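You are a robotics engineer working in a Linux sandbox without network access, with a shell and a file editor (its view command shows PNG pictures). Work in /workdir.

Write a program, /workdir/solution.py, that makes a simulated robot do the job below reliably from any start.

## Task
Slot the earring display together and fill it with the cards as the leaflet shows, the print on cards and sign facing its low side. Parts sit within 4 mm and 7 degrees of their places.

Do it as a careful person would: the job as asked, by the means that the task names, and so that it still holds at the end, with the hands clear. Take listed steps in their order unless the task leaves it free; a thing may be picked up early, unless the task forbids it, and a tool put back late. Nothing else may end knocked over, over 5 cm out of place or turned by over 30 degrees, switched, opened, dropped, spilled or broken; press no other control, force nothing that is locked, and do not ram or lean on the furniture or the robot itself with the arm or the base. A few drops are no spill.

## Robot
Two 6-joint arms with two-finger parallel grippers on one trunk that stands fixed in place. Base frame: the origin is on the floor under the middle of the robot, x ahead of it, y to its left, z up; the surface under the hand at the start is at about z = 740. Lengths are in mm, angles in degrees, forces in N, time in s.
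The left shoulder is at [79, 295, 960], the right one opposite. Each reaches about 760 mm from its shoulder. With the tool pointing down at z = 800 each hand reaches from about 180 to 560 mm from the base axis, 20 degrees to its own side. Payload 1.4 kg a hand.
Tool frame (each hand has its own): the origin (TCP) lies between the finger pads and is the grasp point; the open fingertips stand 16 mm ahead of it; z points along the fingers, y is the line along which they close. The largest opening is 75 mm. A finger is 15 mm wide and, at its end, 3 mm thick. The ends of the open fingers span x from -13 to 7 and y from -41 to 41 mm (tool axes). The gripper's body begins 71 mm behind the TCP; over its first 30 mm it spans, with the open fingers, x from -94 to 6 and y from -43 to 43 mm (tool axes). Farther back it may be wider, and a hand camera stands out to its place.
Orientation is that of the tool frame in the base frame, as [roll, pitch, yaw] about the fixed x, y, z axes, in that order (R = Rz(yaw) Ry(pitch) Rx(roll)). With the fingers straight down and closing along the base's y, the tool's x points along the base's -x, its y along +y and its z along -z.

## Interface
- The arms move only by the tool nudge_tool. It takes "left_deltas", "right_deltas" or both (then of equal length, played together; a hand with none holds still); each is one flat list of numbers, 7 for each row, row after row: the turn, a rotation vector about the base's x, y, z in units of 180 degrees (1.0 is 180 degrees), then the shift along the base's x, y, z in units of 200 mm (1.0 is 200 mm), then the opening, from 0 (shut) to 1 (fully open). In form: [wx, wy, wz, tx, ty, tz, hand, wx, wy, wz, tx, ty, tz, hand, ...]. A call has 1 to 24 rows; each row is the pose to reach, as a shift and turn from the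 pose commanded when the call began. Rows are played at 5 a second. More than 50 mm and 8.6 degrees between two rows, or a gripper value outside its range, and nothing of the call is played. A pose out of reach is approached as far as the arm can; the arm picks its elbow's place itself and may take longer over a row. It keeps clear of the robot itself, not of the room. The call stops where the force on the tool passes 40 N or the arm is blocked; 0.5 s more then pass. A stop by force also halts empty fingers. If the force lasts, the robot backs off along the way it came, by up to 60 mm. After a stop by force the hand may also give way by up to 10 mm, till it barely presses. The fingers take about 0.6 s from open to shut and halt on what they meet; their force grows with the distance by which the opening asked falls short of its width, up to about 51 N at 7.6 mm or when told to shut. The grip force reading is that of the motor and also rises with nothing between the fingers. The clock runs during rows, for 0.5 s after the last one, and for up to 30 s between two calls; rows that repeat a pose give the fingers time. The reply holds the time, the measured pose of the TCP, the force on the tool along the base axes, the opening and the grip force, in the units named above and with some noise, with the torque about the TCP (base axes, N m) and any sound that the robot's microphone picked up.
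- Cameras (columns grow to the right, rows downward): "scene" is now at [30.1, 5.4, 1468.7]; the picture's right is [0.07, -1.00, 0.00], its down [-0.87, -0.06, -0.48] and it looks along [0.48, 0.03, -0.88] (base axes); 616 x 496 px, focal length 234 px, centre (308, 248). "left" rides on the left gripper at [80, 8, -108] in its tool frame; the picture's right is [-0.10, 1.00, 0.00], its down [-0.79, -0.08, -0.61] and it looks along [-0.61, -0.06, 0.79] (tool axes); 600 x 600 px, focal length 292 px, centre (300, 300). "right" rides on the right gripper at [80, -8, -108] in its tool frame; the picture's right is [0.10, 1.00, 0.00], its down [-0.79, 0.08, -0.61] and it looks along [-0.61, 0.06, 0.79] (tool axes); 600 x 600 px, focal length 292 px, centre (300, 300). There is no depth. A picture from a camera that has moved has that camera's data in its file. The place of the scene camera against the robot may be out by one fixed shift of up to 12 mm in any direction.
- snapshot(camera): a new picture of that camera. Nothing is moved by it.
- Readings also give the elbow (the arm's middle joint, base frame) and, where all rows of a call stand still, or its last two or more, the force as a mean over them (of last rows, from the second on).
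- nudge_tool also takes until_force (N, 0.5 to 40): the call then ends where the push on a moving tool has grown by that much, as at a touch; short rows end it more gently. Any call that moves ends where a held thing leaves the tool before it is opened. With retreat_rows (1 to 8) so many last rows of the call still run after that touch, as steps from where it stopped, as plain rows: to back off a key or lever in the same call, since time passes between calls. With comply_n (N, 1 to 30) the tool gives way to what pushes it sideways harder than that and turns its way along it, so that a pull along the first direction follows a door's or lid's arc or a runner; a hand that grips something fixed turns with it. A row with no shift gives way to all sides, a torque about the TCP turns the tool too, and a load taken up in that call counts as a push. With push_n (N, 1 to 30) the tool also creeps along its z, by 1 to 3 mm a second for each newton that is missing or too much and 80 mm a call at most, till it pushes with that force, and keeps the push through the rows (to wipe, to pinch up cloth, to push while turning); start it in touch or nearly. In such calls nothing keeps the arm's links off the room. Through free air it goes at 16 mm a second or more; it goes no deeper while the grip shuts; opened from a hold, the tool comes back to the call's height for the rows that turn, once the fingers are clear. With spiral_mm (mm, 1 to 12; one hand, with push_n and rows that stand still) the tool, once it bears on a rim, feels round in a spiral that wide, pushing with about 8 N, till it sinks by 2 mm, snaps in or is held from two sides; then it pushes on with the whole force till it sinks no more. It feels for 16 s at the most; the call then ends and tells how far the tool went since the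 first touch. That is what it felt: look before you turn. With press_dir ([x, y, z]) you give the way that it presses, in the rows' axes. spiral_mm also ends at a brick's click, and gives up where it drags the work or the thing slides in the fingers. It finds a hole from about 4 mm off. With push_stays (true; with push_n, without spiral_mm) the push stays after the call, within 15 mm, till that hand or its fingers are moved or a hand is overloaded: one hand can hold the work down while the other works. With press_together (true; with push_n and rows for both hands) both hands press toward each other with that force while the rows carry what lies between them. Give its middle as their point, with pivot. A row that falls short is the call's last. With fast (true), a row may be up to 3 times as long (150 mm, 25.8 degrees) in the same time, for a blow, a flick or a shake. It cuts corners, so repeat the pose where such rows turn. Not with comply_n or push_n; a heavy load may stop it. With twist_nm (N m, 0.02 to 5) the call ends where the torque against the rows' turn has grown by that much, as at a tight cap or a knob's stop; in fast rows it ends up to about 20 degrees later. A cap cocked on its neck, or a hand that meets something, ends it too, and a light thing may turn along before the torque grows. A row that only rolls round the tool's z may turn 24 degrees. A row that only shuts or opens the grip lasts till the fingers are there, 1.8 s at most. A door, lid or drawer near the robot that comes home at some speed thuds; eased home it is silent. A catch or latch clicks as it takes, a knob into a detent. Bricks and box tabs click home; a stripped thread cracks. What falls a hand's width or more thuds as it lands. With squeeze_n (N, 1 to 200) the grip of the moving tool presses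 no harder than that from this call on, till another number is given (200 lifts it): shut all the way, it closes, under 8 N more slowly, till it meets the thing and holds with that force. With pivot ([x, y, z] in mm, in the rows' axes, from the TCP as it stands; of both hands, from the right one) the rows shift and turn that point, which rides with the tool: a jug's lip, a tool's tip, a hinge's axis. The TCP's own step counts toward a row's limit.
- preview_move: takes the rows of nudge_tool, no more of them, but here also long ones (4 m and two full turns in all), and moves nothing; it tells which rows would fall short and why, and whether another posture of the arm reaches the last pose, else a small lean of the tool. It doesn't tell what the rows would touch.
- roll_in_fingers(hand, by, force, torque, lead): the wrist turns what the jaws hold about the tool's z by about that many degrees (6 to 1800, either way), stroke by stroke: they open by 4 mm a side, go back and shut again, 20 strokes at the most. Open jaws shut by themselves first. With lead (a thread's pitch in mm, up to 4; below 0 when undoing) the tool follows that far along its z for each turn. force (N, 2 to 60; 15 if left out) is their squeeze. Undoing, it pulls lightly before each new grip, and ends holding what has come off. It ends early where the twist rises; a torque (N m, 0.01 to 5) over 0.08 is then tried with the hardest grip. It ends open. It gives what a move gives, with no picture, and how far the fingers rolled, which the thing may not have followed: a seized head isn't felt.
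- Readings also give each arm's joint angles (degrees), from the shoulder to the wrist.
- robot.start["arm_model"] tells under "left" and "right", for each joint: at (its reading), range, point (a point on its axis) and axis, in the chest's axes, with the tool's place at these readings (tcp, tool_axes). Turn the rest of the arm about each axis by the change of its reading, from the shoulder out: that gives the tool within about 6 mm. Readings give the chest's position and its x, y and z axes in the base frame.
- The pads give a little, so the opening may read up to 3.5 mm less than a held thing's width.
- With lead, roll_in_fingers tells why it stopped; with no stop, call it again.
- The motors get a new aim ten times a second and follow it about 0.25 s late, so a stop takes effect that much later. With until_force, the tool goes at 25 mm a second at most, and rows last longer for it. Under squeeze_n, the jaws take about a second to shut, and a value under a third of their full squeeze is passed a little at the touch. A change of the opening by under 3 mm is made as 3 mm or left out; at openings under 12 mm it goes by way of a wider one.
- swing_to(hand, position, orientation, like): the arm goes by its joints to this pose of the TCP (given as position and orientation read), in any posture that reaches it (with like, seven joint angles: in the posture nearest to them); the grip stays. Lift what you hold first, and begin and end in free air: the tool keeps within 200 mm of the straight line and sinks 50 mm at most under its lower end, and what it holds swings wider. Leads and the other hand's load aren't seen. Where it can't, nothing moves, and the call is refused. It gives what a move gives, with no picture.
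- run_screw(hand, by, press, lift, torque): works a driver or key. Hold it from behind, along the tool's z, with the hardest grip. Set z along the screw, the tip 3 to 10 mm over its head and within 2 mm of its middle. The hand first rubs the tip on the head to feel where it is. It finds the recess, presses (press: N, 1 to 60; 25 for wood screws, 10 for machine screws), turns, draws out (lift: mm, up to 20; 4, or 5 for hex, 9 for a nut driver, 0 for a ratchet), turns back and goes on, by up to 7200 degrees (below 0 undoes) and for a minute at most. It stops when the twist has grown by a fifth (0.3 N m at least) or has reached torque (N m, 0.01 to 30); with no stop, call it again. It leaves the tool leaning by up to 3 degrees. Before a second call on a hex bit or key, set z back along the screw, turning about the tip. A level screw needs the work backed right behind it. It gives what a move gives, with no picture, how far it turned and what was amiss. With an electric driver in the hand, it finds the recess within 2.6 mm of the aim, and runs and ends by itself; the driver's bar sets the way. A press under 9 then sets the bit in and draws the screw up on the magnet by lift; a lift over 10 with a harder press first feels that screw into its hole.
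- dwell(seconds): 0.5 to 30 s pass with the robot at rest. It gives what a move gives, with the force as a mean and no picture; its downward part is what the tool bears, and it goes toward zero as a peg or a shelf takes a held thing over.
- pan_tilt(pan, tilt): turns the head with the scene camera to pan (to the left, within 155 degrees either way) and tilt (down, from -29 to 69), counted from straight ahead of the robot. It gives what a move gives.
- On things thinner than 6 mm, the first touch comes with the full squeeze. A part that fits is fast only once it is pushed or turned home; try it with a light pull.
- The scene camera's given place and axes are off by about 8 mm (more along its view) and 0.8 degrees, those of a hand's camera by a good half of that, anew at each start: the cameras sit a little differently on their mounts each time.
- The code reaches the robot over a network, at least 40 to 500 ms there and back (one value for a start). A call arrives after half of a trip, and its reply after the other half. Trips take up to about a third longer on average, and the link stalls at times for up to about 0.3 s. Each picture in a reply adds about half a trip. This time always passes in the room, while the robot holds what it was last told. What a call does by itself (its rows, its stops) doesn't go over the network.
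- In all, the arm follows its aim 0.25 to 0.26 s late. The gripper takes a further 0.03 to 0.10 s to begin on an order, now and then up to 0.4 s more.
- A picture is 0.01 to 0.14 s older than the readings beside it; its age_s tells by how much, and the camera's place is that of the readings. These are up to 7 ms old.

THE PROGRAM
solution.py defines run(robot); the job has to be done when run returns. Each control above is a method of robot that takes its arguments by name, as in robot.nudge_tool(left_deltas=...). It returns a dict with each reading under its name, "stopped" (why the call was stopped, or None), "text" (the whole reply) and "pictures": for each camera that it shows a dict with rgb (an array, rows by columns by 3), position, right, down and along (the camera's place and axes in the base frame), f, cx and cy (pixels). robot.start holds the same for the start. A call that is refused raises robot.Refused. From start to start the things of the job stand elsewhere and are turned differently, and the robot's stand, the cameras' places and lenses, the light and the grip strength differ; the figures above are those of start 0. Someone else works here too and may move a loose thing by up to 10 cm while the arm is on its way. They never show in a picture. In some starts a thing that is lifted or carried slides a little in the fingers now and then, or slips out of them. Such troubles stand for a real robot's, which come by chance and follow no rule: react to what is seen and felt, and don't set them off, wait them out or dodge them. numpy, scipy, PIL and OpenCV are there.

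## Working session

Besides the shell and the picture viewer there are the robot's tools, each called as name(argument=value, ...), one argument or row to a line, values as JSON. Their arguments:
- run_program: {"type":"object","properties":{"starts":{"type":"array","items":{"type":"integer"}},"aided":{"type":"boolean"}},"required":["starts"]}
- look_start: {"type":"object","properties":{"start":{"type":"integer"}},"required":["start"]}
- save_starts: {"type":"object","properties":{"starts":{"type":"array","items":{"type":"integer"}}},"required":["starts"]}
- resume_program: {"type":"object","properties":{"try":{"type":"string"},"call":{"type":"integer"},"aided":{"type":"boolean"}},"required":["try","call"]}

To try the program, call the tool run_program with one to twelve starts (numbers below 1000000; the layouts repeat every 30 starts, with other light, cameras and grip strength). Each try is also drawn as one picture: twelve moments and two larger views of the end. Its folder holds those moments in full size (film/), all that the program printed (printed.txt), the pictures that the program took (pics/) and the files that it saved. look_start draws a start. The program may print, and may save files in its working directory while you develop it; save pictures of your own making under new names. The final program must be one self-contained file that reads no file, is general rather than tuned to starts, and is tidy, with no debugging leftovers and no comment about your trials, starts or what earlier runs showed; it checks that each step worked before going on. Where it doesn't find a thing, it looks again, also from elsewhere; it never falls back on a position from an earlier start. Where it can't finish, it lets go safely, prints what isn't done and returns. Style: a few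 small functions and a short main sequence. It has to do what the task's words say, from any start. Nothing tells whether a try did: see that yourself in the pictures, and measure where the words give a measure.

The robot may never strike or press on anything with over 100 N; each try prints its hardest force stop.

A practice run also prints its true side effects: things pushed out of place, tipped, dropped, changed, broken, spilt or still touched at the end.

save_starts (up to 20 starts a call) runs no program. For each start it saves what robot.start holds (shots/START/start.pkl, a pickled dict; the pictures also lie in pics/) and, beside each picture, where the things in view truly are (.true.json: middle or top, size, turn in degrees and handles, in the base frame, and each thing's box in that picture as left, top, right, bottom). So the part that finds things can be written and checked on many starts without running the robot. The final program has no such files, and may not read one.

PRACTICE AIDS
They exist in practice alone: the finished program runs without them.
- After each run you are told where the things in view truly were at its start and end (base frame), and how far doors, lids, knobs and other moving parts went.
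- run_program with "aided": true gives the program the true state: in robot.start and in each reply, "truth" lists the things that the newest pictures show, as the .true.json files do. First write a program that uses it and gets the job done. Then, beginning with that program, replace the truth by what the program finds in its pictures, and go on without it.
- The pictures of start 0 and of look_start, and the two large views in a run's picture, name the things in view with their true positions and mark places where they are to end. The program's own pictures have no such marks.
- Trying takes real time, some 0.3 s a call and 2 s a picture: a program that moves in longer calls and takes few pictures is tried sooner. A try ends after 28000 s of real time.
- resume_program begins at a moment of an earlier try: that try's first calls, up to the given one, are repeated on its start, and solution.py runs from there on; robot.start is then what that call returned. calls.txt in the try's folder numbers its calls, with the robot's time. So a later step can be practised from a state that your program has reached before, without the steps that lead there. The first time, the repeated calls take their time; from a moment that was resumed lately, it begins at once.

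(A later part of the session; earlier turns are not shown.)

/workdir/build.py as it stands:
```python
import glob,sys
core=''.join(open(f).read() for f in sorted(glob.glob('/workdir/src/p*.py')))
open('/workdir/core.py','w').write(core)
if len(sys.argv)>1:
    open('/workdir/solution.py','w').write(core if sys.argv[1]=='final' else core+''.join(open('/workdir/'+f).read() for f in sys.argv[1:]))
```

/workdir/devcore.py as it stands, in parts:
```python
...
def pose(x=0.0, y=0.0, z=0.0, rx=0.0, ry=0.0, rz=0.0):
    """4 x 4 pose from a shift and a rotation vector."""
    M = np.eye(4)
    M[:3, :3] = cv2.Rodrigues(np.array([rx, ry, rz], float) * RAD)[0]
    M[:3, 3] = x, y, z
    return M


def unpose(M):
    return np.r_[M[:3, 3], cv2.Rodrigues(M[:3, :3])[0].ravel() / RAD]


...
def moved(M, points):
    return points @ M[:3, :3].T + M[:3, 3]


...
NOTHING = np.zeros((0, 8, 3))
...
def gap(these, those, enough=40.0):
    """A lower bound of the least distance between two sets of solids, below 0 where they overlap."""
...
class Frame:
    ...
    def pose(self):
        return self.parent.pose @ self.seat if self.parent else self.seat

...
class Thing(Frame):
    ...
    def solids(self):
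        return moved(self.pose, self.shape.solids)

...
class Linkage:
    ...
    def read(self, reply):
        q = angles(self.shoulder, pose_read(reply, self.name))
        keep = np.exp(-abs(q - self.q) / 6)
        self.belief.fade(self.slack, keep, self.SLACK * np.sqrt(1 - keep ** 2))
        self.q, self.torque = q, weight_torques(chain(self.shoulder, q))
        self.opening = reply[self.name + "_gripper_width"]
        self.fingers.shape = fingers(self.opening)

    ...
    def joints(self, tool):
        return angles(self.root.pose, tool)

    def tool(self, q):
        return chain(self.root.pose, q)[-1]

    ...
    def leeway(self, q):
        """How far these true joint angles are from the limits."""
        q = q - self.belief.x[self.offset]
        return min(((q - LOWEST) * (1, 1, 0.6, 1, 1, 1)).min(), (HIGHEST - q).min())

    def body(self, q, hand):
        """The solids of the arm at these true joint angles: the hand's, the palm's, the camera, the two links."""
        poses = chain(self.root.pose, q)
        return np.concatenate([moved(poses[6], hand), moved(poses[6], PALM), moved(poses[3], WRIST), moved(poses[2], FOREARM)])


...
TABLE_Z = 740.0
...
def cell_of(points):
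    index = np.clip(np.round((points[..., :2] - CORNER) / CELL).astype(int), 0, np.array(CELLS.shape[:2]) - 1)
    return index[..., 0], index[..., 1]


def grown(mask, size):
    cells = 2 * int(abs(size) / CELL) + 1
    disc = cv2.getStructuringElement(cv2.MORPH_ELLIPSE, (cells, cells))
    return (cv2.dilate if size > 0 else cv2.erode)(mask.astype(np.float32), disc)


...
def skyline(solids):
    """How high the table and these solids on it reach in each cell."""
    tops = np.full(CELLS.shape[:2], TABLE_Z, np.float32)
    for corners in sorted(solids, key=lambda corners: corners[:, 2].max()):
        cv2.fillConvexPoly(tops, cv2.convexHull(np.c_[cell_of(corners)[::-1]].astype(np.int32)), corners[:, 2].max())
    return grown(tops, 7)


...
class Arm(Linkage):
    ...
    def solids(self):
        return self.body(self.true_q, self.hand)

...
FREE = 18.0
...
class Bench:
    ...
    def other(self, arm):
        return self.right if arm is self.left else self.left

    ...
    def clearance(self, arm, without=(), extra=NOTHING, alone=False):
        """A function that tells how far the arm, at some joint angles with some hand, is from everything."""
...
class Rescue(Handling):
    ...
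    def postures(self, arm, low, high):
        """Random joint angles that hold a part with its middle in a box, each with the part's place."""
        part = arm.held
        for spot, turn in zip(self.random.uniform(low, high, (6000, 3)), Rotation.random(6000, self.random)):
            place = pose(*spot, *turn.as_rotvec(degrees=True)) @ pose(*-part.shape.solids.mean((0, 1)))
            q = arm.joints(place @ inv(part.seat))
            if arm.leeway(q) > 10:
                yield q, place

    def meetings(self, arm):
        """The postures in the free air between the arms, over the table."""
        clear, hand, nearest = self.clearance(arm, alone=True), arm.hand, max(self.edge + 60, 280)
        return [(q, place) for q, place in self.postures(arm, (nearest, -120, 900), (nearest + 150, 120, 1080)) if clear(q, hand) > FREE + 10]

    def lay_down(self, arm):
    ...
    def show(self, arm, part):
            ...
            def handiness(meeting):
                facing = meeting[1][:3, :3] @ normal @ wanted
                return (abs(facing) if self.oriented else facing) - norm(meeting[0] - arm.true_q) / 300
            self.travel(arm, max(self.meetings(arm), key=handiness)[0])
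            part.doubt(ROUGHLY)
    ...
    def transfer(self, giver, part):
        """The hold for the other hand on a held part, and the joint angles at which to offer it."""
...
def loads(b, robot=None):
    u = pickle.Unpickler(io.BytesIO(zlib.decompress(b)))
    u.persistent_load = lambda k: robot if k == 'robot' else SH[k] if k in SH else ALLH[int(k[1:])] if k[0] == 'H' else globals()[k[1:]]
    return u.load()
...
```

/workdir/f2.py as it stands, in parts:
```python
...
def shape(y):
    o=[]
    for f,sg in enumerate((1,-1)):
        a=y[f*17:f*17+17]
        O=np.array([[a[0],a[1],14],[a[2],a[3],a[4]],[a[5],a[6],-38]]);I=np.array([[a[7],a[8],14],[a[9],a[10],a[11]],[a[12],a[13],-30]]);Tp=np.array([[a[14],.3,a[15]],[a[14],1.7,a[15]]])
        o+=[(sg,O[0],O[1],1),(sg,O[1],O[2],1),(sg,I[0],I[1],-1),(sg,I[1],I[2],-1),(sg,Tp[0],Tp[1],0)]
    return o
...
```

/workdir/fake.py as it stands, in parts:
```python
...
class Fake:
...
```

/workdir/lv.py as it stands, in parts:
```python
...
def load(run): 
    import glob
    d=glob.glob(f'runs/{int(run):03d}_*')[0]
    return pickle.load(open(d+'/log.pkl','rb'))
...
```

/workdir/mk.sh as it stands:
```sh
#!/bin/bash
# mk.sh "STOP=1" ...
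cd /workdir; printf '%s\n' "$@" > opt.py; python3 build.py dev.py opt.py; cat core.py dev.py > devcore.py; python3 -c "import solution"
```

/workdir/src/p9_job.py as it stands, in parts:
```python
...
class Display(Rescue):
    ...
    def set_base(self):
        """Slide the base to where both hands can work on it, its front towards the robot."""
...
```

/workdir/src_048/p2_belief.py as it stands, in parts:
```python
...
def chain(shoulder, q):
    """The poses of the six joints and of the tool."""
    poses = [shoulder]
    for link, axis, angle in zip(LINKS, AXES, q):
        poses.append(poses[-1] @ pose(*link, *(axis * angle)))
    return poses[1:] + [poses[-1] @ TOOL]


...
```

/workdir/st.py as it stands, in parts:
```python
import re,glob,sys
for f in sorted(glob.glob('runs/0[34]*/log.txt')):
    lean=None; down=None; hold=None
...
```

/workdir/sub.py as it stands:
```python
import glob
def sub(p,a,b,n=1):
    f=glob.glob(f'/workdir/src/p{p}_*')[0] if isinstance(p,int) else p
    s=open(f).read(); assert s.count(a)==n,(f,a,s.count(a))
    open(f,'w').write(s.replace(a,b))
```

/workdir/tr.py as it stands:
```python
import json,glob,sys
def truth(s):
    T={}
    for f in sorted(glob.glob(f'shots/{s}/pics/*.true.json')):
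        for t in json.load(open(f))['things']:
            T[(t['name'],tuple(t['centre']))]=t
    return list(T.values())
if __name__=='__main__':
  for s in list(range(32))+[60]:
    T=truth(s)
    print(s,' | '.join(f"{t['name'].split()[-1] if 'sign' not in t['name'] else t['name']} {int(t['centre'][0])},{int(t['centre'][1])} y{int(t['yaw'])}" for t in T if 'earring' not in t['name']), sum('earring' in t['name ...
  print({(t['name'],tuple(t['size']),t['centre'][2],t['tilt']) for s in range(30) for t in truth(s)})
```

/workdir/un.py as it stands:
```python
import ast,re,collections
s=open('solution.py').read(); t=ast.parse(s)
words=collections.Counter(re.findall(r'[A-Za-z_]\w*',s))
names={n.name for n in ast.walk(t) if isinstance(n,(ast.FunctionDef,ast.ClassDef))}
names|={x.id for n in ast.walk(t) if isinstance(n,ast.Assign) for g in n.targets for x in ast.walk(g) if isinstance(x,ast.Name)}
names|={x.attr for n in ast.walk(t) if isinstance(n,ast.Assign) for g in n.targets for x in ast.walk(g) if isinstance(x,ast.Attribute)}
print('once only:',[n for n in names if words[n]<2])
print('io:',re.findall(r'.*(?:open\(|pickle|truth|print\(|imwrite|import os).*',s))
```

```bash
cd /workdir && cat src/p5_bench.py; cat fake.py | head -80
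```

```text
# ---------------------------------------------------------------- the work place

PLATE = np.array([block((-75, 160), (-420, 420), (788, 895))])
SHOULDERS = np.array([block((15, 110), (y - 50, y + 50), (895, 1060)) for y in (-300, 300)])
FREE = 18.0
# how far a thing may shift: on the table, in the fingers, when it has fallen, and in a slot
LYING = np.array([1, 1, 0.003, 0.001, 0.001, 0.4])
PINCHED = np.array([0.6, 0.1, 0.6, 0.2, 0.8, 0.15])
SLID = np.array([8, 0.4, 4, 0.8, 4, 0.6])
ROUGHLY = np.array([2.5, 2.5, 2.5, 5, 5, 5])
HEAVED = np.array([0.3, 0.2, 3, 0.5, 1, 0.1])
SLOTTED = {SIDE: np.array([0.2, 0.15, 0.3, 0.9, 0.2, 0.1]), RAIL: np.array([0.6, 0.2, 0.5, 0.6, 0.25, 0.1]),
           CARD: np.array([0.3, 0.2, 0.3, 1.5, 0.3, 0.4]), SIGN: np.array([0.6, 0.3, 0.3, 1.0, 0.15, 0.15])}


class Bench:
    """The robot, the things that it has found, and the ways between them."""

    def __init__(self, robot):
        self.robot, self.belief, self.random = robot, Belief(), np.random.default_rng(0)
        self.table = Frame(self.belief, None, pose(z=TABLE_Z), (0, 0, 2, 0.1, 0.1, 0))
        self.floor = Frame(self.belief, self.table, np.eye(4), np.zeros(6))  # what has fallen lies on this, any way round
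        self.arms = self.left, self.right = [Arm(robot, self.belief, name) for name in ("left", "right")]
        self.head = Frame(self.belief, None, np.eye(4), (7, 7, 11, 0.6, 0.6, 0.6))
        self.things, self.seats, self.free, self.heights = [], {}, None, np.full(CELLS.shape[:2], TABLE_Z)
        self.margin, self.edge, self.unseen = 40.0, 0.0, []
        pictures = robot.start["pictures"]
        self.head.local = camera_read(pictures["scene"])
        self.casts = {name: colour_cast(pictures[name], camera, self.screens(camera))
                      for name, camera in [("scene", self.head)] + [(arm.name, arm.camera) for arm in self.arms]}
        for arm in self.arms:
            self.belief.observe(self.table, arm, inv(self.table.pose) @ arm.pose, np.diag([0.06, 0.06, 0.06, 0, 0, 0]))
            fit(View(pictures[arm.name], arm.camera, self.casts[arm.name]), arm.fingers, NOTHING)

    def other(self, arm):
        return self.right if arm is self.left else self.left

    def solids(self, *without):
        standing = [t.solids for t in self.things if t not in without and t.parent not in self.arms]
        return np.concatenate([PLATE] + standing)

    def clearance(self, arm, without=(), extra=NOTHING, alone=False):
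        """A function that tells how far the arm, at some joint angles with some hand, is from everything."""
        fixed = np.concatenate([self.solids(*without), extra])
        other = np.concatenate([self.other(arm).solids, self.other(arm).claim])

        def clear(q, hand):
            body = arm.body(q, hand)
            points = np.concatenate([body.reshape(-1, 3), body.mean(1)])
            least = min(gap(body, fixed, 50), gap(body[:-1], SHOULDERS, 50), (points[:, 2] - self.heights[cell_of(points)]).min())
            if body[:-2, :, 0].min() < PLATE[..., 0].max() + 60:
                least = min(least, gap(body[:-2], moved(arm.misreading(q), PLATE), 50) - 5)
            return least if alone else min(least, gap(body, other, 75) - 25)
        return clear

    # ---- looking

    def view(self, arm=None):
        """A new picture from a hand, once it has come to rest, or from the head."""
        if arm:
            arm.read(self.robot.dwell(seconds=0.5))
            return View(self.robot.snapshot(camera=arm.name)["pictures"][arm.name], arm.camera, self.casts[arm.name])
        picture = self.robot.snapshot(camera="scene")["pictures"]["scene"]
        self.head.local = camera_read(picture)
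        return View(picture, self.head, self.casts["scene"])

    def screens(self, camera, *without):
        bodies = [a.solids[:-3] if a.camera is camera else a.solids for a in self.arms]
        return np.concatenate([self.solids(*without)] + bodies)

    def drop(self, part):
        """Count a part as fallen."""
        self.things.remove(part)
        self.seats.pop(part, None)
        part.put(self.floor, inv(self.floor.pose) @ part.pose, ROUGHLY)

    def slack(self, thing):
        return LYING if thing.parent is self.table else PINCHED if thing.parent in self.arms else SLOTTED.get(thing.shape, LYING)

    def touch(self, bearer, hard=1.0):
        """Allow for a thing, and all that stands on it, having shifted a little."""
        for thing in self.things:
            if thing.bearer is bearer:
                self.belief.fade(thing.index, 1 if thing is bearer else 0.9, self.slack(thing) * (hard if thing is bearer else 1))

    def look(self, view):
        """Fit all things in a picture, the surest and plainest first; gives the share of each that was found."""
        def plain(thing):
            outline = Outline(view, thing.shape, inv(view.camera.pose) @ thing.pose, NOTHING)
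            return thing.parent is self.table, len(outline.pixels) * thing.shape.size[1] * (3 if thing.shape is BASE else 1)
        for arm in self.arms:
            if view.camera is arm.camera and arm.opening > 25 and not arm.held:
                fit(view, arm.fingers, NOTHING, 0.6)
        for thing in self.things:
            if thing.parent is self.table:
                thing.doubt(LYING * (0.2 if thing.shape is BASE else 0.5))
        shares = {thing: fit(view, thing, self.screens(view.camera), loose=SLID if thing.parent in self.arms else 4 * self.slack(thing))
                  for thing in sorted(self.things, key=plain, reverse=True) if thing.colour}
        self.unseen = [thing for thing in self.unseen if (shares.get(thing) or 0) < 0.45]
        return shares

    def haze(self, camera, thing, anchors, solids):
        """How unsure a thing would be against the anchors after a picture from this camera pose."""
        def information(t):
            own = Outline(Lens(), t.shape, inv(camera) @ t.pose, moved(inv(t.pose), solids)).information(0.6)[1]
            back = adjoint(inv(t.pose) @ thing.pose)
            return back.T @ own @ back
        loose = inv(sum(map(information, anchors)) + np.diag([0.3, 0.3, 0.3, 3, 3, 3])) if anchors else np.zeros((6, 6))
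        seen = information(thing)
        return inv(inv(np.eye(6) + seen @ loose) @ seen + 0.1 * np.eye(6)).diagonal()

    def viewpoints(self, arm, middle, front, count):
        """Random joint angles from which the hand's camera sees a point, if need be from a front, clear of everything."""
        clear, hand, found = self.clearance(arm), arm.hand, []
        least = (-180, min(15, (930 - middle[2]) / 4), 170, -30, -28, 14) if self.margin == FREE else (-180, 30, 270, -30, -28, 14)
        for turn, slope, far, roll, across, up in self.random.uniform(least, (180, 75, 380, 30, 28, 36), (3000, 6)):
            sight = pose(*middle, rz=turn) @ pose(ry=90 + slope) @ pose(z=-far, rz=90 + roll)
            q = arm.joints(sight @ pose(rx=-up) @ pose(ry=across) @ inv(arm.camera.seat))
            if arm.leeway(q) > 4 and (front is None or sight[:3, 2] @ front < -0.6) and clear(q, hand) > self.margin + 5:
                found.append(q)
                if len(found) == count:
                    break
        return found

    def watch(self, arm, thing, anchors=(), elsewhere=False, front=None):
        """Take the hand's camera to where it sees a thing well, unless it does already."""
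        middle, weights = thing.solids.mean((0, 1)), (1, 1, 1, 0.3, 1, 1)
        solids, now = np.concatenate([self.solids(), self.other(arm).solids]), arm.true_q

        def cost(q):
            screens = np.concatenate([solids, arm.body(q, arm.hand)[:-3]])
            way = norm(q - now)
            haze = np.sqrt(self.haze(arm.tool(q) @ arm.camera.seat, thing, anchors, screens) @ weights)
            return haze * (1 + way / 500) * (3 if elsewhere and way < 35 else 1) * (0.7 if way == 0 else 1)
        options = self.viewpoints(arm, middle, front, 40) + [now] * (not elsewhere)
        for q in sorted(options, key=cost)[:6]:
            way = [] if q is now else self.route(arm, q)
            if way is not None:
                return self.go(arm, way)
        raise Trouble(f"no way to look at the {thing.name}")

    # ---- moving

    def wander(self, arm, q, towards):
        """Joint angles a random step on: up and in towards the shoulder, or part of the way to others."""
        if self.random.random() < 0.5:
            return q + (towards - q) * self.random.uniform(0, 0.7, 6) + self.random.normal((0, -5, 0, 0, 0, 0), 7)
        tool = arm.tool(q)
        inward = unit((arm.shoulder - tool)[:3, 3] * (1, 1, 0)) * self.random.uniform(-0.1, 1.2)
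        return arm.joints(pose(*self.random.uniform(15, 130) * (inward + self.random.normal((0, 0, 1), 0.2))) @ tool)

    def route(self, arm, goal):
        """Joint angles that lead the arm to a goal clear of everything, by a wide margin and with its load over the table if it can; or None."""
        clear, hand = self.clearance(arm), arm.hand
        ends = [(arm.tool(q), clear(q, hand)) for q in (arm.true_q, goal)]

        def passable(q):
            here = arm.tool(q)[:3, 3]
            need = min(margin, *(max(room - 3, min(room - 0.5, 3)) + 0.15 * norm(here - tool[:3, 3]) for tool, room in ends))
            return here[0] > min(edge + 90, *(tool[0, 3] - 8 for tool, _ in ends)) and clear(q, hand) >= need

        def joined(a, b):
            dense = arm.steps(a, b, 16)[::-1]
            return all(map(passable, dense[0::4] + dense[2::4] + dense[1::2]))

        def shortened(way):
            far = next((k for k in range(len(way) - 1, 1, -1) if joined(way[0], way[k])), 1)
            return way[far:] if far == len(way) - 1 else [way[far]] + shortened(way[far:])
        wide = max(self.margin, 32)
        for margin, edge, tries in [(wide, self.edge, 150)] * bool(arm.held) + [(wide, -999, 150), (self.margin, -999, 900)]:
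            if joined(arm.true_q, goal):
                return [goal]
            trees = [[arm.true_q]], [[goal]]
            for k in range(tries):
                own, other = trees[k % 2], trees[1 - k % 2]
                branch = own[self.random.integers(len(own))]
                q = self.wander(arm, branch[-1], other[0][0])
                if arm.leeway(q) > 2 and joined(branch[-1], q):
                    own.append(branch + [q])
                    near = min(other, key=lambda b: norm(b[-1] - q))
                    if joined(q, near[-1]):
                        return shortened(near + own[-1][::-1] if k % 2 else own[-1] + near[::-1])
        return None

    def go(self, arm, way):
        if way:
            arm.recount()
            arm.follow([q for q in way for _ in range(2)][:-1])

    def travel(self, arm, goal, then=(), stay=False):
        """Go to a goal; unless it is to stay, the other arm makes way if it is too near there or at the joint angles that follow."""
        other = self.other(arm)
        crowded = not stay and any(gap(arm.body(q, arm.hand), other.solids, 70) < 25 + FREE for q in [goal, *then])
        way = None if crowded else self.route(arm, goal)
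        if way is None and not stay and norm(other.true_q - other.rest) > 10:
            self.go(other, self.route(other, other.rest))
            way = self.route(arm, goal)
        if way is None:
            raise Trouble(f"no free way for the {arm.name} arm")
        self.go(arm, way)

    def park(self):
        for arm in self.arms:
            if norm(arm.true_q - arm.rest) > 10:
                self.travel(arm, arm.rest)

    def way_out(self, arm, clear, tool, hand, rise=0.0):
        """Joint angles from a tool pose, first risen upright, out to free air; and the least room on that way."""
        inward = unit((arm.shoulder - tool)[:3, 3] * (1, 1, 0))
        best = None, -99.0
        for direction in unit(np.array([(0, 0, 1), (0, 0, 1) - tool[:3, 2], 0.45 * inward + (0, 0, 1), -tool[:3, 2]])):
            way, least = [], 99.0
            for length in range(0, 150, 8):
                way.append(arm.joints(pose(*direction * length) @ raised(tool, rise)))
                room = clear(way[-1], hand)
                least = min(least, arm.leeway(way[-1]), room + max(4 - length / 4, 0))
                if least <= best[1] or least < 0:
                    break
                if room > FREE - length / 16 and length >= 16:
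                    best = way, least
                    break
            if best[1] > 5:
                break
        return best
from devcore import *
import devcore
from tr import truth
from multiprocessing import Pool
class Fake:
    class Refused(Exception): pass
    def __init__(s,S): s.start=S;s.p={n:pose_read(S,n) for n in('left','right')};s.n=0;s.t=0
    def pan_tilt(s,**k): pass
    def nudge_tool(s,**k):
        n='left' if 'left_deltas' in k else 'right';R=np.reshape(k[n+'_deltas'],(-1,7));s.n+=1;s.t+=len(R)/5+.8
        D=np.diff(np.r_[np.zeros((1,7)),R],axis=0);assert norm(D[:,3:6],axis=1).max()<.25
        r=R[-1];M=s.p[n].copy();M[:3,:3]=pose(0,0,0,*r[:3]*180)[:3,:3]@M[:3,:3];M[:3,3]+=r[3:6]*200;s.p[n]=M
        from scipy.spatial.transform import Rotation as Ro
        return {n+'_position':M[:3,3],n+'_orientation':Ro.from_matrix(M[:3,:3]).as_euler('xyz',True),n+'_gripper_width':r[6]*75,n+'_force':[0,0,0],'stopped':None,'text':''}
Arm.FRICTION=Arm.FRICTION*0
class D(Display):
    def view(s,arm=None): s.robot.n+=1;return None
    def chart(s): pass
    def look(s,v): return {t:.8 for t in s.things}
    def insert(s,arm,part,seat):
        log('J3',int(arm.joints(seat.pose@inv(part.seat))[2]),part.name);arm.follow([arm.joints(seat.pose@inv(part.seat))]);s.robot.t+=20
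Arm.alight=lambda s,tool,up:(s.follow([s.joints(tool)]),setattr(s,'errs',1))
_grip=Arm.grip
def grip(s,o,*a):
    _grip(s,o,*a)
    if o==0 and 'part' in sys._getframe(1).f_locals: s.opening=s.asked=sys._getframe(1).f_locals['part'].handle.width
Arm.grip=grip
def make(st):
    S=pickle.load(open(f'shots/{st}/start.pkl','rb'));T=truth(st);d=D(Fake(S));get=lambda k:[t for t in T if k in t['name']]
    P=lambda t,dy=0:pose(*t['centre'][:2],0,rz=t['yaw']+dy)
    cs=get('earring card');H=P(cs[0]);c=np.mean([t['centre'] for t in cs],0);H[:2,3]=c[:2];assert len(cs)==9
    rails=get('rail')+[dict(centre=[171,-57],yaw=-89)]
    for t,M in zip([d.base,d.stand,d.holder]+d.rails,[P(get('base')[0]),P(max(get('stepped'),key=lambda t:t['centre'][1]),90),H@pose(0,3.4)]+[P(r) for r in rails]):
        t.put(d.table,M,LYING);d.things+=d.group(t)
    for c in d.cards: c.colour=min(cs,key=lambda t:norm(c.pose[:2,3]-t['centre'][:2]))['name'].split()[0];c.name=c.colour+' card'
    p=S['pictures']['scene'];d.head.local=camera_read(p);ys=d.stand.pose[1,3]
    free,H=lay_of_land(View(p,d.head),np.concatenate([d.solids()[1:],d.left.solids,d.right.solids]))
    broad=grown(grown(free,-25),25)>0;front=np.median(CELLS[broad.argmax(0),0,0][broad.any(0)&(abs(CELLS[0,:,1])<450)]);front=min(front,min(t.solids[...,0].min() for t in d.things)-5);log('front',front)
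    box=(CELLS[...,0]>=front)&(CELLS[...,0]<max(560,d.base.solids[...,0].max()+10))&(CELLS[...,1]>ys-130)&(CELLS[...,1]<d.holder.pose[1,3]+220)
    free[CELLS[...,1]<ys-130]=False;d.free=free|box;d.heights=np.where(box,740,np.minimum(H,np.where(CELLS[...,0]<600,800,1040)));d.margin=FREE;d.edge=front;d.park();return d
def minj(L):
    return sorted(int(l.split()[1]) for l in L.split('\n') if l.startswith('J3'))[:4]
def one(st):
    devcore.LOGF=open(f'v/fake{st}.txt','w');d=make(st);t0=time.process_time();fails=[]
    for f,*a in ([(d.set_base,),(d.set_sides,),(d.set_rails,)]+[(d.set_cards,c) for c in CARD_COLOURS]+[(d.set_sign,),(d.check,)])[:LAST]:
        name=str(a and 'card');log('STEP',name)
        try: f(*a)
        except Trouble as e:
            fails.append(f'{name}: {e}');open(f'v/fake{st}.z','wb').write(dumps(d.__dict__))
            if 'card' not in name or any(x.held for x in d.arms): break
    L=open(f'v/fake{st}.txt').read()
    return f"{st} site{fmt(unpose(d.base.pose)[[0,1,5]])} t{d.robot.t:.0f} cpu{time.process_time()-t0:.0f} hauls{L.count('hauling')} aside{L.count('close_on rail')-3} cards{L.count('card True')} drawn{fmt(d.drawn)} minJ3 {minj(L)} {fails}"
LAST=99
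if __name__=='__main__':
    with Pool(2) as p:
        for r in p.imap(one,[int(a) for a in sys.argv[1:]] or range(30)): print(r,flush=True)
```

```bash
cd /workdir && for f in runs/0[34]*/log.txt; do awk -v f=$f '/ transfer /{t=$0; n=NR} /hand_over/{ if(t!=""){h=$0; getline nx; print f, t, "|", h, "|", (nx ~ /TROUBLE/ ? nx : ""); t=""} }' $f; done | grep -i card | sed 's/runs\///; s/\/log.txt//; s/q\[[^]]*\]//; s/cpu[0-9]*//g' | cut -c1-170; sed -n 690,724p runs/048_start148/log.txt | cut -c1-170
```

```text
032_start2  71 t208 transfer right [0.0 0.0 59.0] tilt-0 flip1  |  90 t262 hand_over yellow card now left  | 
032_start2  145 t401 transfer right [0.0 0.0 59.0] tilt-0 flip1  |  163 t442 hand_over red card now left  | 
033_start2  71 t206 transfer right [0.0 0.0 59.0] tilt-0 flip1  |  89 t250 hand_over yellow card now left  | 
034_start53  708 t1449 transfer left [0.0 0.0 59.0] tilt-10 flip1  |  737 t1528 hand_over yellow card now right  | 
048_start139  659 t1118 transfer left goodTrue [0.0 0.0 59.0] tilt-10 flip1  |  682 t1161 hand_over red card now right  | 
048_start139  966 t1590 transfer left goodTrue [0.0 0.0 59.0] tilt-10 flip1  |  989 t1636 hand_over yellow card now right  | 
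048_start139  1565 t2647 transfer left goodTrue [0.0 0.0 59.0] tilt-0 flip1  |  1588 t2688 hand_over green card now right  | 
048_start144  488 t932 transfer left goodTrue [0.0 0.0 59.0] tilt-10 flip1  |  513 t991 hand_over red card now right  | 
048_start145  806 t1400 transfer left goodTrue [0.0 0.0 59.0] tilt-0 flip1  |  832 t1455 hand_over yellow card now right  | 
048_start145  930 t1631 transfer left goodTrue [0.0 0.0 59.0] tilt-0 flip1  |  955 t1687 hand_over yellow card now right  | 
048_start147  1053 t1900 transfer left goodTrue [0.0 0.0 59.0] tilt-0 flip1  |  1080 t1968 hand_over green card now right  | 
048_start148  807 t1643 transfer left goodFalse [-22.8 0.0 8.2] tilt115 flip0  |  830 t1692 hand_over red card now right  | 
048_start148  837 t1707 transfer right goodTrue [0.0 0.0 59.0] tilt30 flip0  |  862 t1763 hand_over red card now left  | 
048_start148  1215 t2415 transfer left goodFalse [-25.4 0.0 -4.4] tilt135 flip1  |  1239 t2472 hand_over yellow card now right  |   TROUBLE the yellow card has slipped ou
048_start148  1424 t2988 transfer left goodTrue [0.0 0.0 59.0] tilt-20 flip1  |  1448 t3041 hand_over yellow card now right  | 
048_start527  482 t934 transfer left goodFalse [25.4 0.0 -4.4] tilt-135 flip1  |  508 t1003 hand_over red card now right  | 
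048_start527  515 t1019 transfer right goodTrue [0.0 0.0 59.0] tilt38 flip0  |  541 t1082 hand_over red card now left  | 
048_start552  902 t1479 transfer left goodTrue [0.0 0.0 59.0] tilt-0 flip1  |  929 t1541 hand_over green card now right  | 
048_start558  977 t1613 transfer left goodFalse [22.8 0.0 8.2] tilt-115 flip1  |  1001 t1661 hand_over yellow card now right  | 
048_start558  1008 t1676 transfer right goodTrue [0.0 0.0 59.0] tilt30 flip0  |  1035 t1728 hand_over yellow card now left  | 
 1183 t2339 go left n1 q[-61, 4, 105, 26, 23, 103]
 1185 t2340 look left base71 stand79 rail65 rail78 side67 rail84 side62 sign56 yell*59 red77 red76 red71
 1187 t2349 go right n1 q[10, -27, 121, 16, 38, 6]
 1189 t2350 look right yell*76
 1189 t2350 orient mid[384.0 -48.5 1046.1] x[7.1 5.3 4.6] y[-1.7 7.6 -6.2] z[-6.8 3.7 6.3] orientedFalse
  TROUBLE the yellow card cannot be made out
  RECOVER 1189 None
 1195 t2366 go left n1 q[55, -8, 98, 72, 0, 0]
 1197 t2373 go right n1 q[-55, -8, 98, 72, 0, 0]
 1199 t2375 look scene base82 holder75 stand86 rail70 rail79 rail78 side72 side73 sign0 red57 yell*58 red62 red60
 1202 t2388 go left n1 q[-76, 12, 97, 43, 52, 99]
 1204 t2390 look left base79 stand77 holder84 rail75 rail80 rail59 side66 side35 sign48 yell*67 red70 red74 red88
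 1206 t2399 go right n1 q[8, -40, 146, -17, 34, 24]
 1208 t2400 look right yell*85
 1208 t2400 orient mid[332.0 -51.8 1061.9] x[5.4 3.6 7.6] y[-1.2 9.3 -3.6] z[-8.3 1.0 5.4] orientedFalse
 1209 t2405 go left n1 q[-58, 1, 110, 42, 49, 100]
 1211 t2406 look left base79 holder77 stand86 rail76 rail78 rail87 side75 side69 sign76 yell*69 red77 red69
 1213 t2414 go right n1 q[33, 12, 72, 39, 13, 11]
 1215 t2415 look right holder80 yell*69
 1215 t2415 orient mid[394.4 88.6 1049.8] x[4.6 4.3 7.7] y[-3.7 8.9 -2.8] z[-8.1 -1.5 5.7] orientedTrue
 1215 t2415 transfer left goodFalse [-25.4 0.0 -4.4] tilt135 flip1 q[-36.0, -31.0, 150.0, -16.0, -19.0, 54.0]
 1217 t2427 go left n2 q[-36, -31, 150, -16, -19, 54]
 1220 t2437 go right n3 q[12, 6, 119, 14, 70, 80]
 1222 t2438 look left stand61 side60 rail55 rail71 rail78 sign65 red76 yell*67 red70
 1224 t2440 look right base66 holder77 stand94 rail68 rail77 rail68 side63 side81 sign80 red67 red77 red77 yell*45
 1227 t2444 look left stand62 side58 rail59 rail66 rail79 sign67 yell*67 red75 red68
 1229 t2446 look right base66 holder80 stand90 rail70 rail76 side60 rail69 side78 sign66 red65 red75 red61 yell*40
 1232 t2450 look right base79 holder83 stand56 rail71 rail74 side58 rail66 side86 sign60 red71 red82 red51 yell*41
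 1233 t2453 hover right n1 [-0.4 0.1 -0.2 -0.2 -0.1 -0.0]
 1235 t2456 pinch yellow card right True w0.5/1.5 F[-0.9 -0.8 0.8]
 1239 t2472 go left n1 q[55, -8, 98, 72, 0, 0]
 1239 t2472 hand_over yellow card now right cpu8
  TROUBLE the yellow card has slipped out
  RECOVER 1240 None
   TEXT 1245 ['heard: thud']
```

```bash
cd /workdir && grep -n "^SHUT" src/*.py; cat runs/04[28]*/log.txt | grep "pinch .*card" | grep -o "\(True\|False\) w[0-9.]*/[0-9.]*" | sort | uniq -c; echo; cat runs/04[28]*/log.txt | grep "close_on .*card" | grep -o "\(True\|False\) w[0-9.]*" | sort | uniq -c; cat src/p4_arm.py
```

```text
src/p4_arm.py:5:SHUT = 0.3
      2 False w0.0/27
      1 False w0.3/1.5
      1 False w0.6/27
      1 False w24.0/27
      1 False w24.3/27
      3 True w0.5/1.5
      7 True w0.6/1.5
      7 True w0.7/1.5
      1 True w0.8/1.5
      1 True w24.6/27
      1 True w26.2/27
      1 True w26.3/27
      1 True w26.5/27
      3 True w41.6/42
      2 True w41.7/42
      1 True w41.9/42
      1 True w57.5/58
      1 True w57.9/58

      1 False w15.6
      3 False w35.8
      2 False w36.5
     14 True w0.5
    107 True w0.6
     88 True w0.7
     25 True w0.8
      1 True w24.6
      1 True w26.2
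      1 True w26.3
      1 True w26.5
      3 True w41.6
      2 True w41.7
      1 True w41.9
      1 True w57.5
      1 True w57.9


# ---------------------------------------------------------------- moving an arm

SHUT = 0.3


class Stopped(Trouble):
    """A move that the robot ended early."""


class Arm(Linkage):
    """Moves are given as true joint angles; the aim leads each joint by what its friction holds back."""
    FRICTION = np.array([0.08, 0.6, 0.25, 0.2, 0.15, 0.17])
    STIFFNESS = np.array([80, 80, 80, 10, 10, 10]) * RAD

    def __init__(self, robot, belief, name):
        super().__init__(belief, name, robot.start)
        self.robot, self.held, self.asked, self.claim, self.empty = robot, None, 75.0, NOTHING, 0.0
        self.aim, self.bias = self.q.copy(), np.zeros(6)
        self.rest = np.array([55 * np.sign(self.shoulder[1, 3]), -8, 98, 72, 0, 0])

    @property
    def hand(self):
        """The solids that ride on the tool."""
        solids = jaws(self.opening)
        return np.concatenate([solids, moved(self.held.seat, self.held.shape.solids)]) if self.held else solids

    @property
    def solids(self):
        return self.body(self.true_q, self.hand)

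    def play(self, aims, **options):
        for first in range(0, len(aims), 24):
            played = [self.aim, *np.clip(aims[first:first + 24], LOWEST - (0, 0, 7, 0, 0, 0), HIGHEST)]
            tools = [chain(self.shoulder, aim)[-1] for aim in played]
            rows = [(*unpose(tool @ inv(tools[0]))[3:] / 180, *(tool - tools[0])[:3, 3] / 200, self.asked / 75) for tool in tools[1:]]
            reply = self.robot.nudge_tool(**{self.name + "_deltas": np.ravel(rows).tolist()}, **options)
            self.read(reply)
            self.aim = played[-1]
            if reply["stopped"]:
                self.aim, self.bias = self.q.copy(), np.zeros(6)
                if re.search(self.name + " hand.*left the tool", reply["stopped"]):
                    self.empty = np.inf
                raise Stopped(f"the {self.name} arm was stopped: {reply['stopped']}")
            if short := re.search(r"out of reach.*row (\d+):.*short by ([\d.]+) mm", reply["text"]):
                row = min(int(short[1]), len(rows))
                share = min(float(short[2]) / max(norm((tools[row] - tools[row - 1])[:3, 3]), 1), 1)
                self.aim = played[row] + share * (played[row - 1] - played[row])
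                raise Stopped(f"the {self.name} arm cannot go that far")
            if self.held and self.opening < self.empty:
                raise Stopped(f"the {self.held.name} has slipped out")

    def steps(self, a, b, size):
        """Joint angles from a to b, so close that no part of the hand goes much farther than size between two."""
        turn = abs(b - a)[[0, 4, 5]].sum() + abs((b - a)[1:4].sum())
        count = int(max(norm((b - a) * (9, 8, 6, 5, 4, 3)) / size, turn / 8)) + 1
        return [a + (b - a) * (k + 1) / count for k in range(count)]

    def aim_for(self, q):
        return q - self.error(weight_torques(chain(self.shoulder, q))) + self.bias

    def learn(self, short):
        """Lead the joints by what they fell short, as far as that shows at the tool."""
        poses = chain(self.shoulder, self.q)
        effect = np.array([adjoint(inv(poses[-1]) @ M)[:, 3:] @ axis for M, axis in zip(poses, AXES)]) * (1, 1, 1, 3, 3, 3)
        self.bias = np.clip(self.bias + np.linalg.solve(effect @ effect.T + 4 * np.eye(6), effect @ effect.T @ short), -1.5, 1.5)

    def follow(self, way, pace=27.0):
        """Go through these true joint angles in free air."""
        aims, last, lead = [], self.aim, np.clip(self.aim - self.q - self.bias, -self.FRICTION, self.FRICTION)
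        for before, q in zip([self.true_q] + way, way):
            lead = np.clip(lead + 8 * (q - before), -self.FRICTION, self.FRICTION)
            aim = self.aim_for(q) + lead
            aims += self.steps(last, aim, pace)
            last = aim
        if len(aims) > 2:
            aims.insert(-1, (aims[-2] + 2 * aims[-1]) / 3)
        self.play(aims + [last])
        self.learn(0.5 * (way[-1] - self.true_q))
        if norm((self.tool(way[-1]) - self.pose)[:3, 3]) > 25:
            raise Stopped(f"the {self.name} arm fell short")

    def recount(self):
        """Put a large lead down to a slip in the count of the commanded pose."""
        excess = self.bias - np.clip(self.bias, -0.6, 0.6)
        self.aim, self.bias = self.aim - excess, self.bias - excess

    def rebase(self):
        """Come to rest, and make the pose that is read there the commanded one."""
        reply = self.robot.dwell(seconds=1)
        self.read(reply)
        position, orientation, joints = (list(reply[f"{self.name}_{key}"]) for key in ("position", "orientation", "joint angles"))
        with contextlib.suppress(self.robot.Refused):
            self.robot.swing_to(hand=self.name, position=position, orientation=orientation, like=joints)
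            self.aim, self.bias = self.q.copy(), np.zeros(6)

    def alight(self, tool, up):
        """Come down to a tool pose with every joint arriving from a fixed side, so that its friction repeats."""
        goal = self.joints(tool)
        down = goal - self.joints(pose(*6 * unit(np.array(up))) @ tool)
        sense = np.where(down < -0.02, -1, 1)
        aim = self.aim_for(goal) + sense * self.FRICTION
        back = aim - down - sense * (2 * self.FRICTION + 0.25)
        self.play(self.steps(self.aim, back, 16) + [back, aim - down, aim - down / 2, aim, aim])
        self.learn(0.85 * (goal - self.true_q))

    def hover(self, goal, grip, tolerance, span=0.0, up=(0, 0, 1)):
        """Bring what is or will be in a grip, out to a span along it, to a pose from which it can sink straight down."""
        for attempt in range(8):
            self.alight(goal @ grip, up)
            off = abs(unpose(inv(goal) @ self.pose @ inv(grip)))
            off[1] += off[5] * RAD * span
            if (off < np.multiply(tolerance, 1 + attempt / 8)).all():
                return True
        return False

    def pull(self, tool, pace=12.0):
        """Move the aim on by what the tool lacks of a pose, however far it trails."""
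        aim = self.aim + self.joints(tool) - self.true_q
        self.play(self.steps(self.aim, aim, pace))

    def press(self, *pushes, sink=0.0):
        """Push with forces on points, each on top of those before it, as from a place that lies deeper by sink."""
        poses, lead, aims = chain(self.root.pose, self.true_q), np.zeros(6), [self.aim]
        slack = self.q + self.bias + self.joints(raised(self.pose, -sink)) - self.true_q
        for point, force in pushes:
            torque = np.array([np.cross(point - M[:3, 3], force) @ M[:3, :3] @ axis for M, axis in zip(poses, AXES)])
            lead = lead + torque / 1000 / self.STIFFNESS
            aims += self.steps(aims[-1], slack + lead + np.clip(lead, -self.FRICTION, self.FRICTION), 12)
        self.play(aims[1:] + aims[-1:])
        self.belief.fade(self.slack, 1, self.SLACK / 2)

    def relax(self):
        """Stop pressing on whatever the hand touches."""
        self.play(self.steps(self.aim, self.q + self.bias, 12))

    def grip(self, opening, force=200):
        self.asked = opening
        self.play([self.aim] * (3 if force > 50 else 12), squeeze_n=force)
```

```bash
cd /workdir && grep -n "def skyline" -A12 src/*.py | head -30; grep -n "def grown" -A6 src/*.py; grep -n "def cell_of" -A5 src/*.py; grep -n "meetings" src/*.py dev*.py | cut -c1-160
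```

```text
src/p3_vision.py:289:def skyline(solids):
src/p3_vision.py-290-    """How high the table and these solids on it reach in each cell."""
src/p3_vision.py-291-    tops = np.full(CELLS.shape[:2], TABLE_Z, np.float32)
src/p3_vision.py-292-    for corners in sorted(solids, key=lambda corners: corners[:, 2].max()):
src/p3_vision.py-293-        cv2.fillConvexPoly(tops, cv2.convexHull(np.c_[cell_of(corners)[::-1]].astype(np.int32)), corners[:, 2].max())
src/p3_vision.py-294-    return grown(tops, 7)
src/p3_vision.py-295-
src/p3_vision.py-296-
src/p3_vision.py-297-class Clue:
src/p3_vision.py-298-    """Where a picture shows a part's colour in front of known things of other colours, and how far it sees there."""
src/p3_vision.py-299-
src/p3_vision.py-300-    def __init__(self, view, colour, solids, alike, ground):
src/p3_vision.py-301-        self.lens, self.camera = view, view.camera.pose
src/p3_vision.py:192:def grown(mask, size):
src/p3_vision.py-193-    cells = 2 * int(abs(size) / CELL) + 1
src/p3_vision.py-194-    disc = cv2.getStructuringElement(cv2.MORPH_ELLIPSE, (cells, cells))
src/p3_vision.py-195-    return (cv2.dilate if size > 0 else cv2.erode)(mask.astype(np.float32), disc)
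src/p3_vision.py-196-
src/p3_vision.py-197-
src/p3_vision.py-198-def uncovered(view, solids):
src/p3_vision.py:187:def cell_of(points):
src/p3_vision.py-188-    index = np.clip(np.round((points[..., :2] - CORNER) / CELL).astype(int), 0, np.array(CELLS.shape[:2]) - 1)
src/p3_vision.py-189-    return index[..., 0], index[..., 1]
src/p3_vision.py-190-
src/p3_vision.py-191-
src/p3_vision.py-192-def grown(mask, size):
src/p8_rescue.py:173:    def meetings(self, arm):
src/p8_rescue.py:203:            self.travel(arm, max(self.meetings(arm), key=handiness)[0])
src/p8_rescue.py:237:        meetings, clear = self.meetings(giver), self.clearance(taker, alone=True)
src/p8_rescue.py:240:            for q, place in meetings:
devcore.py:1959:    def meetings(self, arm):
devcore.py:1989:            self.travel(arm, max(self.meetings(arm), key=handiness)[0])
devcore.py:2023:        meetings, clear = self.meetings(giver), self.clearance(taker, alone=True)
devcore.py:2026:            for q, place in meetings:
```

```bash
cd /workdir && cat > e2.py <<'E'
from sub import sub
sub(8,'''        """The postures in the free air between the arms, over the table."""
        clear, hand, nearest = self.clearance(arm, alone=True), arm.hand, max(self.edge + 60, 280)
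        return [(q, place) for q, place in self.postures(arm, (nearest, -120, 900), (nearest + 150, 120, 1080)) if clear(q, hand) > FREE + 10]
''','''        """The postures in the free air between the arms, each with the part's place and whether the table under it is bare."""
        clear, hand, nearest = self.clearance(arm, alone=True), arm.hand, max(self.edge + 60, 280)
        bare, centre = grown(skyline(self.solids()[1:]), 25) < TABLE_Z + 5, arm.held.shape.solids.mean((0, 1))
        postures = self.postures(arm, (nearest, -200, 900), (nearest + 150, 200, 1080))
        return [(q, place, bare[cell_of(moved(place, centre))]) for q, place in postures if clear(q, hand) > FREE + 10]
''')
sub(8,'''zip(self.random.uniform(low, high, (6000, 3)), Rotation.random(6000, self.random))''','''zip(self.random.uniform(low, high, (10000, 3)), Rotation.random(10000, self.random))''')
sub(8,'''                facing = meeting[1][:3, :3] @ normal @ wanted
                return (abs(facing) if self.oriented else facing) - norm(meeting[0] - arm.true_q) / 300
''','''                q, place, bare = meeting
                facing = place[:3, :3] @ normal @ wanted
                return (abs(facing) if self.oriented else facing) - norm(q - arm.true_q) / 300 + bare / 8
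''')
sub(8,'''            for q, place in meetings:
                ends = [taker.joints(place @ grip @ pose(z=-back)) for back in (0, 70)]
                merit = min(*map(taker.leeway, ends), giver.leeway(q), 25) - norm(q - giver.true_q) / 40
                if merit > best[0] and min(clear(end, hand) for end in ends) > FREE:
                    bodies = taker.body(ends[0], NOTHING), giver.body(q, NOTHING)
                    apart = min(gap(bodies[0][-2:], bodies[1], 60), gap(bodies[0], bodies[1][-2:], 60))
                    best = max(best, (merit - (60 - apart) / 3 if apart > 25 else 0, q), key=lambda b: b[0])
''','''            for q, place, bare in meetings:
                ends, weight = [taker.joints(place @ grip @ pose(z=-back)) for back in (0, 70)], 3 if bare else 1
                merit = min(*map(taker.leeway, ends), giver.leeway(q), 25) - norm(q - giver.true_q) / 40
                if weight * merit > best[0] and min(clear(end, hand) for end in ends) > FREE:
                    bodies = taker.body(ends[0], NOTHING), giver.body(q, NOTHING)
                    apart = min(gap(bodies[0][-2:], bodies[1], 60), gap(bodies[0], bodies[1][-2:], 60))
                    best = max(best, (weight * (merit - (60 - apart) / 3) if apart > 25 else 0, q), key=lambda b: b[0])
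''')
E
python3 e2.py && ./mk.sh STOP=99 >/dev/null; cat > t148.py <<'E'
from devcore import *
import devcore,time,glob
for f in ['runs/048_start148/ckr1189.z','runs/048_start508/ckr163.z']:
    d=loads(open(f,'rb').read())[0]
    arm=[a for a in d.arms if a.held][0]; part=arm.held
    print(f, part.name, arm.name, 'base',np.round(unpose(d.base.pose)[[0,1,5]]), 'edge',d.edge)
    for k in range(3):
        t=time.time(); m=d.meetings(arm); t1=time.time()-t
        h,g,q=d.transfer(arm,part)
        place=arm.tool(q)@part.seat
        c=moved(place,part.shape.solids.mean((0,1)))
        bare=(grown(skyline(d.solids()[1:]),25)<TABLE_Z+5)[cell_of(c)]
        tk=d.other(arm)
        print(len(m),sum(x[2] for x in m),round(t1,1),round(time.time()-t-t1,1),np.round(unpose(g)),np.round(c),bare, round(arm.leeway(q)), round(tk.leeway(tk.joints(place@g))))
E
OMP_NUM_THREADS=1 python3 t148.py 2>&1 | grep -v transfer; python3 build.py final
```

```text
runs/048_start148/ckr1189.z yellow card left base [380.   6. -95.] edge 246.0
Traceback (most recent call last):
  File "/workdir/t148.py", line 9, in <module>
  File "/workdir/devcore.py", line 2580, in g
    if m: log(f' {s.robot.n} t{s.robot.t:.0f} {name} {m}' + (f' cpu{time.process_time()-t0:.0f}' if time.process_time() - t0 > 3 else ''))
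                  ^^^^^^^^^
AttributeError: 'NoneType' object has no attribute 'n'
```

```bash
cd /workdir && ./mk.sh STOP=99 >/dev/null; sed -i 's/^    arm=\[a for a in d.arms/    import types; d.robot=types.SimpleNamespace(n=0,t=0)\n    arm=[a for a in d.arms/' t148.py; OMP_NUM_THREADS=1 python3 t148.py 2>&1 | grep -v transfer; python3 build.py final
```

```text
runs/048_start148/ckr1189.z yellow card left base [380.   6. -95.] edge 246.0
696 98 1.9 3.8 [ 23.   0.   9.   0. -90.   0.] [ 453.  152. 1009.] True 20 19
696 97 1.9 3.9 [-23.   0.   9. 127.  -0. 127.] [ 328. -184. 1016.] True 46 27
690 110 1.8 3.7 [-23.   0.   9. 127.  -0. 127.] [415. 161. 997.] True 18 28
runs/048_start508/ckr163.z rail right base [479.  14. -96.] edge 243.0
905 259 1.8 8.0 [-60.   0.  20. 175.  -0.  44.] [ 438.   80. 1072.] False 17 22
929 271 1.9 7.4 [-60.   0.  20. 175.  -0.  44.] [ 412.  184. 1072.] True 16 27
907 259 1.8 7.9 [-60.   0.  20. 175.  -0.  44.] [ 388.  -40. 1044.] False 14 20
```

```bash
cd /workdir && python3 - <<'E'
from sub import sub
sub(8,'(24, 61, 45), (24, -3, 135)','(22, 59, 45), (22, -1, 135)')
E
./mk.sh STOP=99 >/dev/null; OMP_NUM_THREADS=1 python3 t148.py 2>&1 | grep -v transfer | head -4
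cat > t508.py <<'E'
from fake import *
devcore.LOGF=sys.stdout
d=loads(open('runs/048_start508/ckr171.z','rb').read())[0]
S=pickle.load(open('shots/508/start.pkl','rb'))
d.__class__=D; d.robot=Fake(S)
for a in d.arms:
    a.robot=d.robot; d.robot.p[a.name]=chain(a.shoulder,a.aim)[-1]
d.set_base()
print('done', np.round(unpose(d.base.pose)))
E
OMP_NUM_THREADS=1 python3 t508.py 2>&1 | tail -25 | cut -c1-160; python3 build.py final
```

```text
runs/048_start148/ckr1189.z yellow card left base [380.   6. -95.] edge 246.0
696 98 1.9 3.8 [  23.    0.    9.  127.   -0. -127.] [452. 165. 991.] True 31 43
737 111 1.9 3.7 [-23.   0.  -2.   0.  45.   0.] [ 326.  178. 1074.] True 19 33
697 124 1.9 3.8 [ 23.   0.   9.   0. -90.   0.] [ 419.  189. 1047.] True 13 22
    f(s, *a)
    ~^^^^^^^
  File "/workdir/devcore.py", line 2353, in set_base
    self.put_aside(rail, self.in_the_way(path)[1] if path else NOTHING)
    ~~~~~~~~~~~~~~^^^^^^^^^^^^^^^^^^^^^^^^^^^^^^^^^^^^^^^^^^^^^^^^^^^^^
  File "/workdir/devcore.py", line 2309, in put_aside
    way = self.carry(arm, rail, goal)
  File "/workdir/devcore.py", line 1574, in carry
    self.travel(arm, way[-1], way)
    ~~~~~~~~~~~^^^^^^^^^^^^^^^^^^^
  File "/workdir/devcore.py", line 1155, in travel
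    self.go(arm, way)
    ~~~~~~~^^^^^^^^^^
  File "/workdir/devcore.py", line 2578, in g
    t0 = time.process_time(); r = f(s, *a, **k)
                                  ~^^^^^^^^^^^^
  File "/workdir/devcore.py", line 1143, in go
    arm.follow([q for q in way for _ in range(2)][:-1])
    ~~~~~~~~~~^^^^^^^^^^^^^^^^^^^^^^^^^^^^^^^^^^^^^^^^^
  File "/workdir/devcore.py", line 892, in follow
    self.play(aims + [last])
    ~~~~~~~~~^^^^^^^^^^^^^^^
  File "/workdir/devcore.py", line 865, in play
    raise Stopped(f"the {self.held.name} has slipped out")
devcore.Stopped: the rail has slipped out
```

```bash
cd /workdir && ./mk.sh STOP=99 >/dev/null; sed -i 's/    a.robot=d.robot; /    a.asked=a.opening; a.robot=d.robot; /' t508.py; OMP_NUM_THREADS=1 python3 t508.py 2>&1 | tail -25 | cut -c1-160; python3 build.py final; python3 un.py; rm -rf runs/*/pics runs/*/look*.z; df -h /workdir | tail -1
```

```text
 22 t49 close_on rail True w18.0 off[-0.0 0.0 0.0 0.0 0.0 0.0]
 26 t64 go left n3 q[-9, 19, 129, 34, 28, -92]
 29 t67 hover left n1 [-0.0 0.0 -0.0 0.0 0.0 0.0]
 34 t72 raking ease13.0 [292.1 25.7 89.6] None
 34 t72 plan rail left [0.0 0.0 20.0] tilt-0 flip1 lean0
 37 t83 go left n3 q[-54, 38, 99, 43, 0, 37]
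 41 t85 hover left n1 [0.0 0.0 -0.0 -0.0 0.0 -0.0]
 43 t88 close_on rail True w18.0 off[-0.0 0.0 0.0 0.0 0.0 0.0]
 46 t99 go left n2 q[7, 31, 109, 40, 0, -73]
 49 t102 hover left n1 [-0.0 -0.0 -0.0 0.0 0.0 -0.0]
 54 t107 hauling right [112.0 0.0 29.0] 9/9
 55 t108 go right n1 q[-55, -8, 98, 72, 0, 0]
 58 t120 go right n2 q[24, 60, 60, 60, 1, 30]
 60 t122 hover right n1 [0.0 -0.1 -0.0 -0.0 -0.0 -0.0]
 62 t124 close_on base True w12.5 off[0.0 -0.0 0.0 -0.0 0.0 0.0]
 63 t126 pull right [-0.1 0.0 -0.1 -0.0 -0.0 -0.0] F[0.0 0.0 0.0]
 64 t127 pull right [-0.1 0.0 -0.1 -0.0 -0.0 -0.0] F[0.0 0.0 0.0]
 65 t129 pull right [-0.1 0.0 -0.1 -0.0 -0.0 -0.0] F[0.0 0.0 0.0]
 66 t130 pull right [-0.1 0.0 -0.1 -0.0 -0.0 -0.0] F[0.0 0.0 0.0]
 67 t132 pull right [-0.1 0.0 -0.1 -0.0 -0.0 -0.0] F[0.0 0.0 0.0]
 68 t133 pull right [-0.1 0.0 -0.1 -0.0 -0.0 -0.0] F[0.0 0.0 0.0]
 69 t134 pull right [-0.1 0.0 -0.1 -0.0 -0.0 -0.0] F[0.0 0.0 0.0]
 70 t136 pull right [-0.1 0.0 -0.1 -0.0 -0.0 -0.0] F[0.0 0.0 0.0]
 71 t137 pull right [-0.1 0.0 -0.1 -0.0 -0.0 -0.0] F[0.0 0.0 0.0]
done [382.   5. 740.  -0.   0. -94.]
once only: []
io: ['def footprint(place, shape, border):', '                  and self.free[cell_of(footprint(shift @ self.holder.pose, CARD_HOLDER, 15))].all()]', '                if len(sites) < count and self.free[cell_of(footprint(site, BASE, 2))].all():', '            if all(gap(moved(place, BASE.solids), holders) > need and self.free[cell_of(footprint(place, BASE, -5))].all() for place in path):', '                if self.free[cell_of(footprint(place, RAIL, 13))].all() and (room := min(gap(solids, others, 36) + 9, gap(solids, swept, 45))) > 0:', '        print(f"Stopped, as {trouble}.")', '        print("Not in place:", ", ".join(display.undone()))']
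/dev/vda        252G  2.4G   79G   3% /
```

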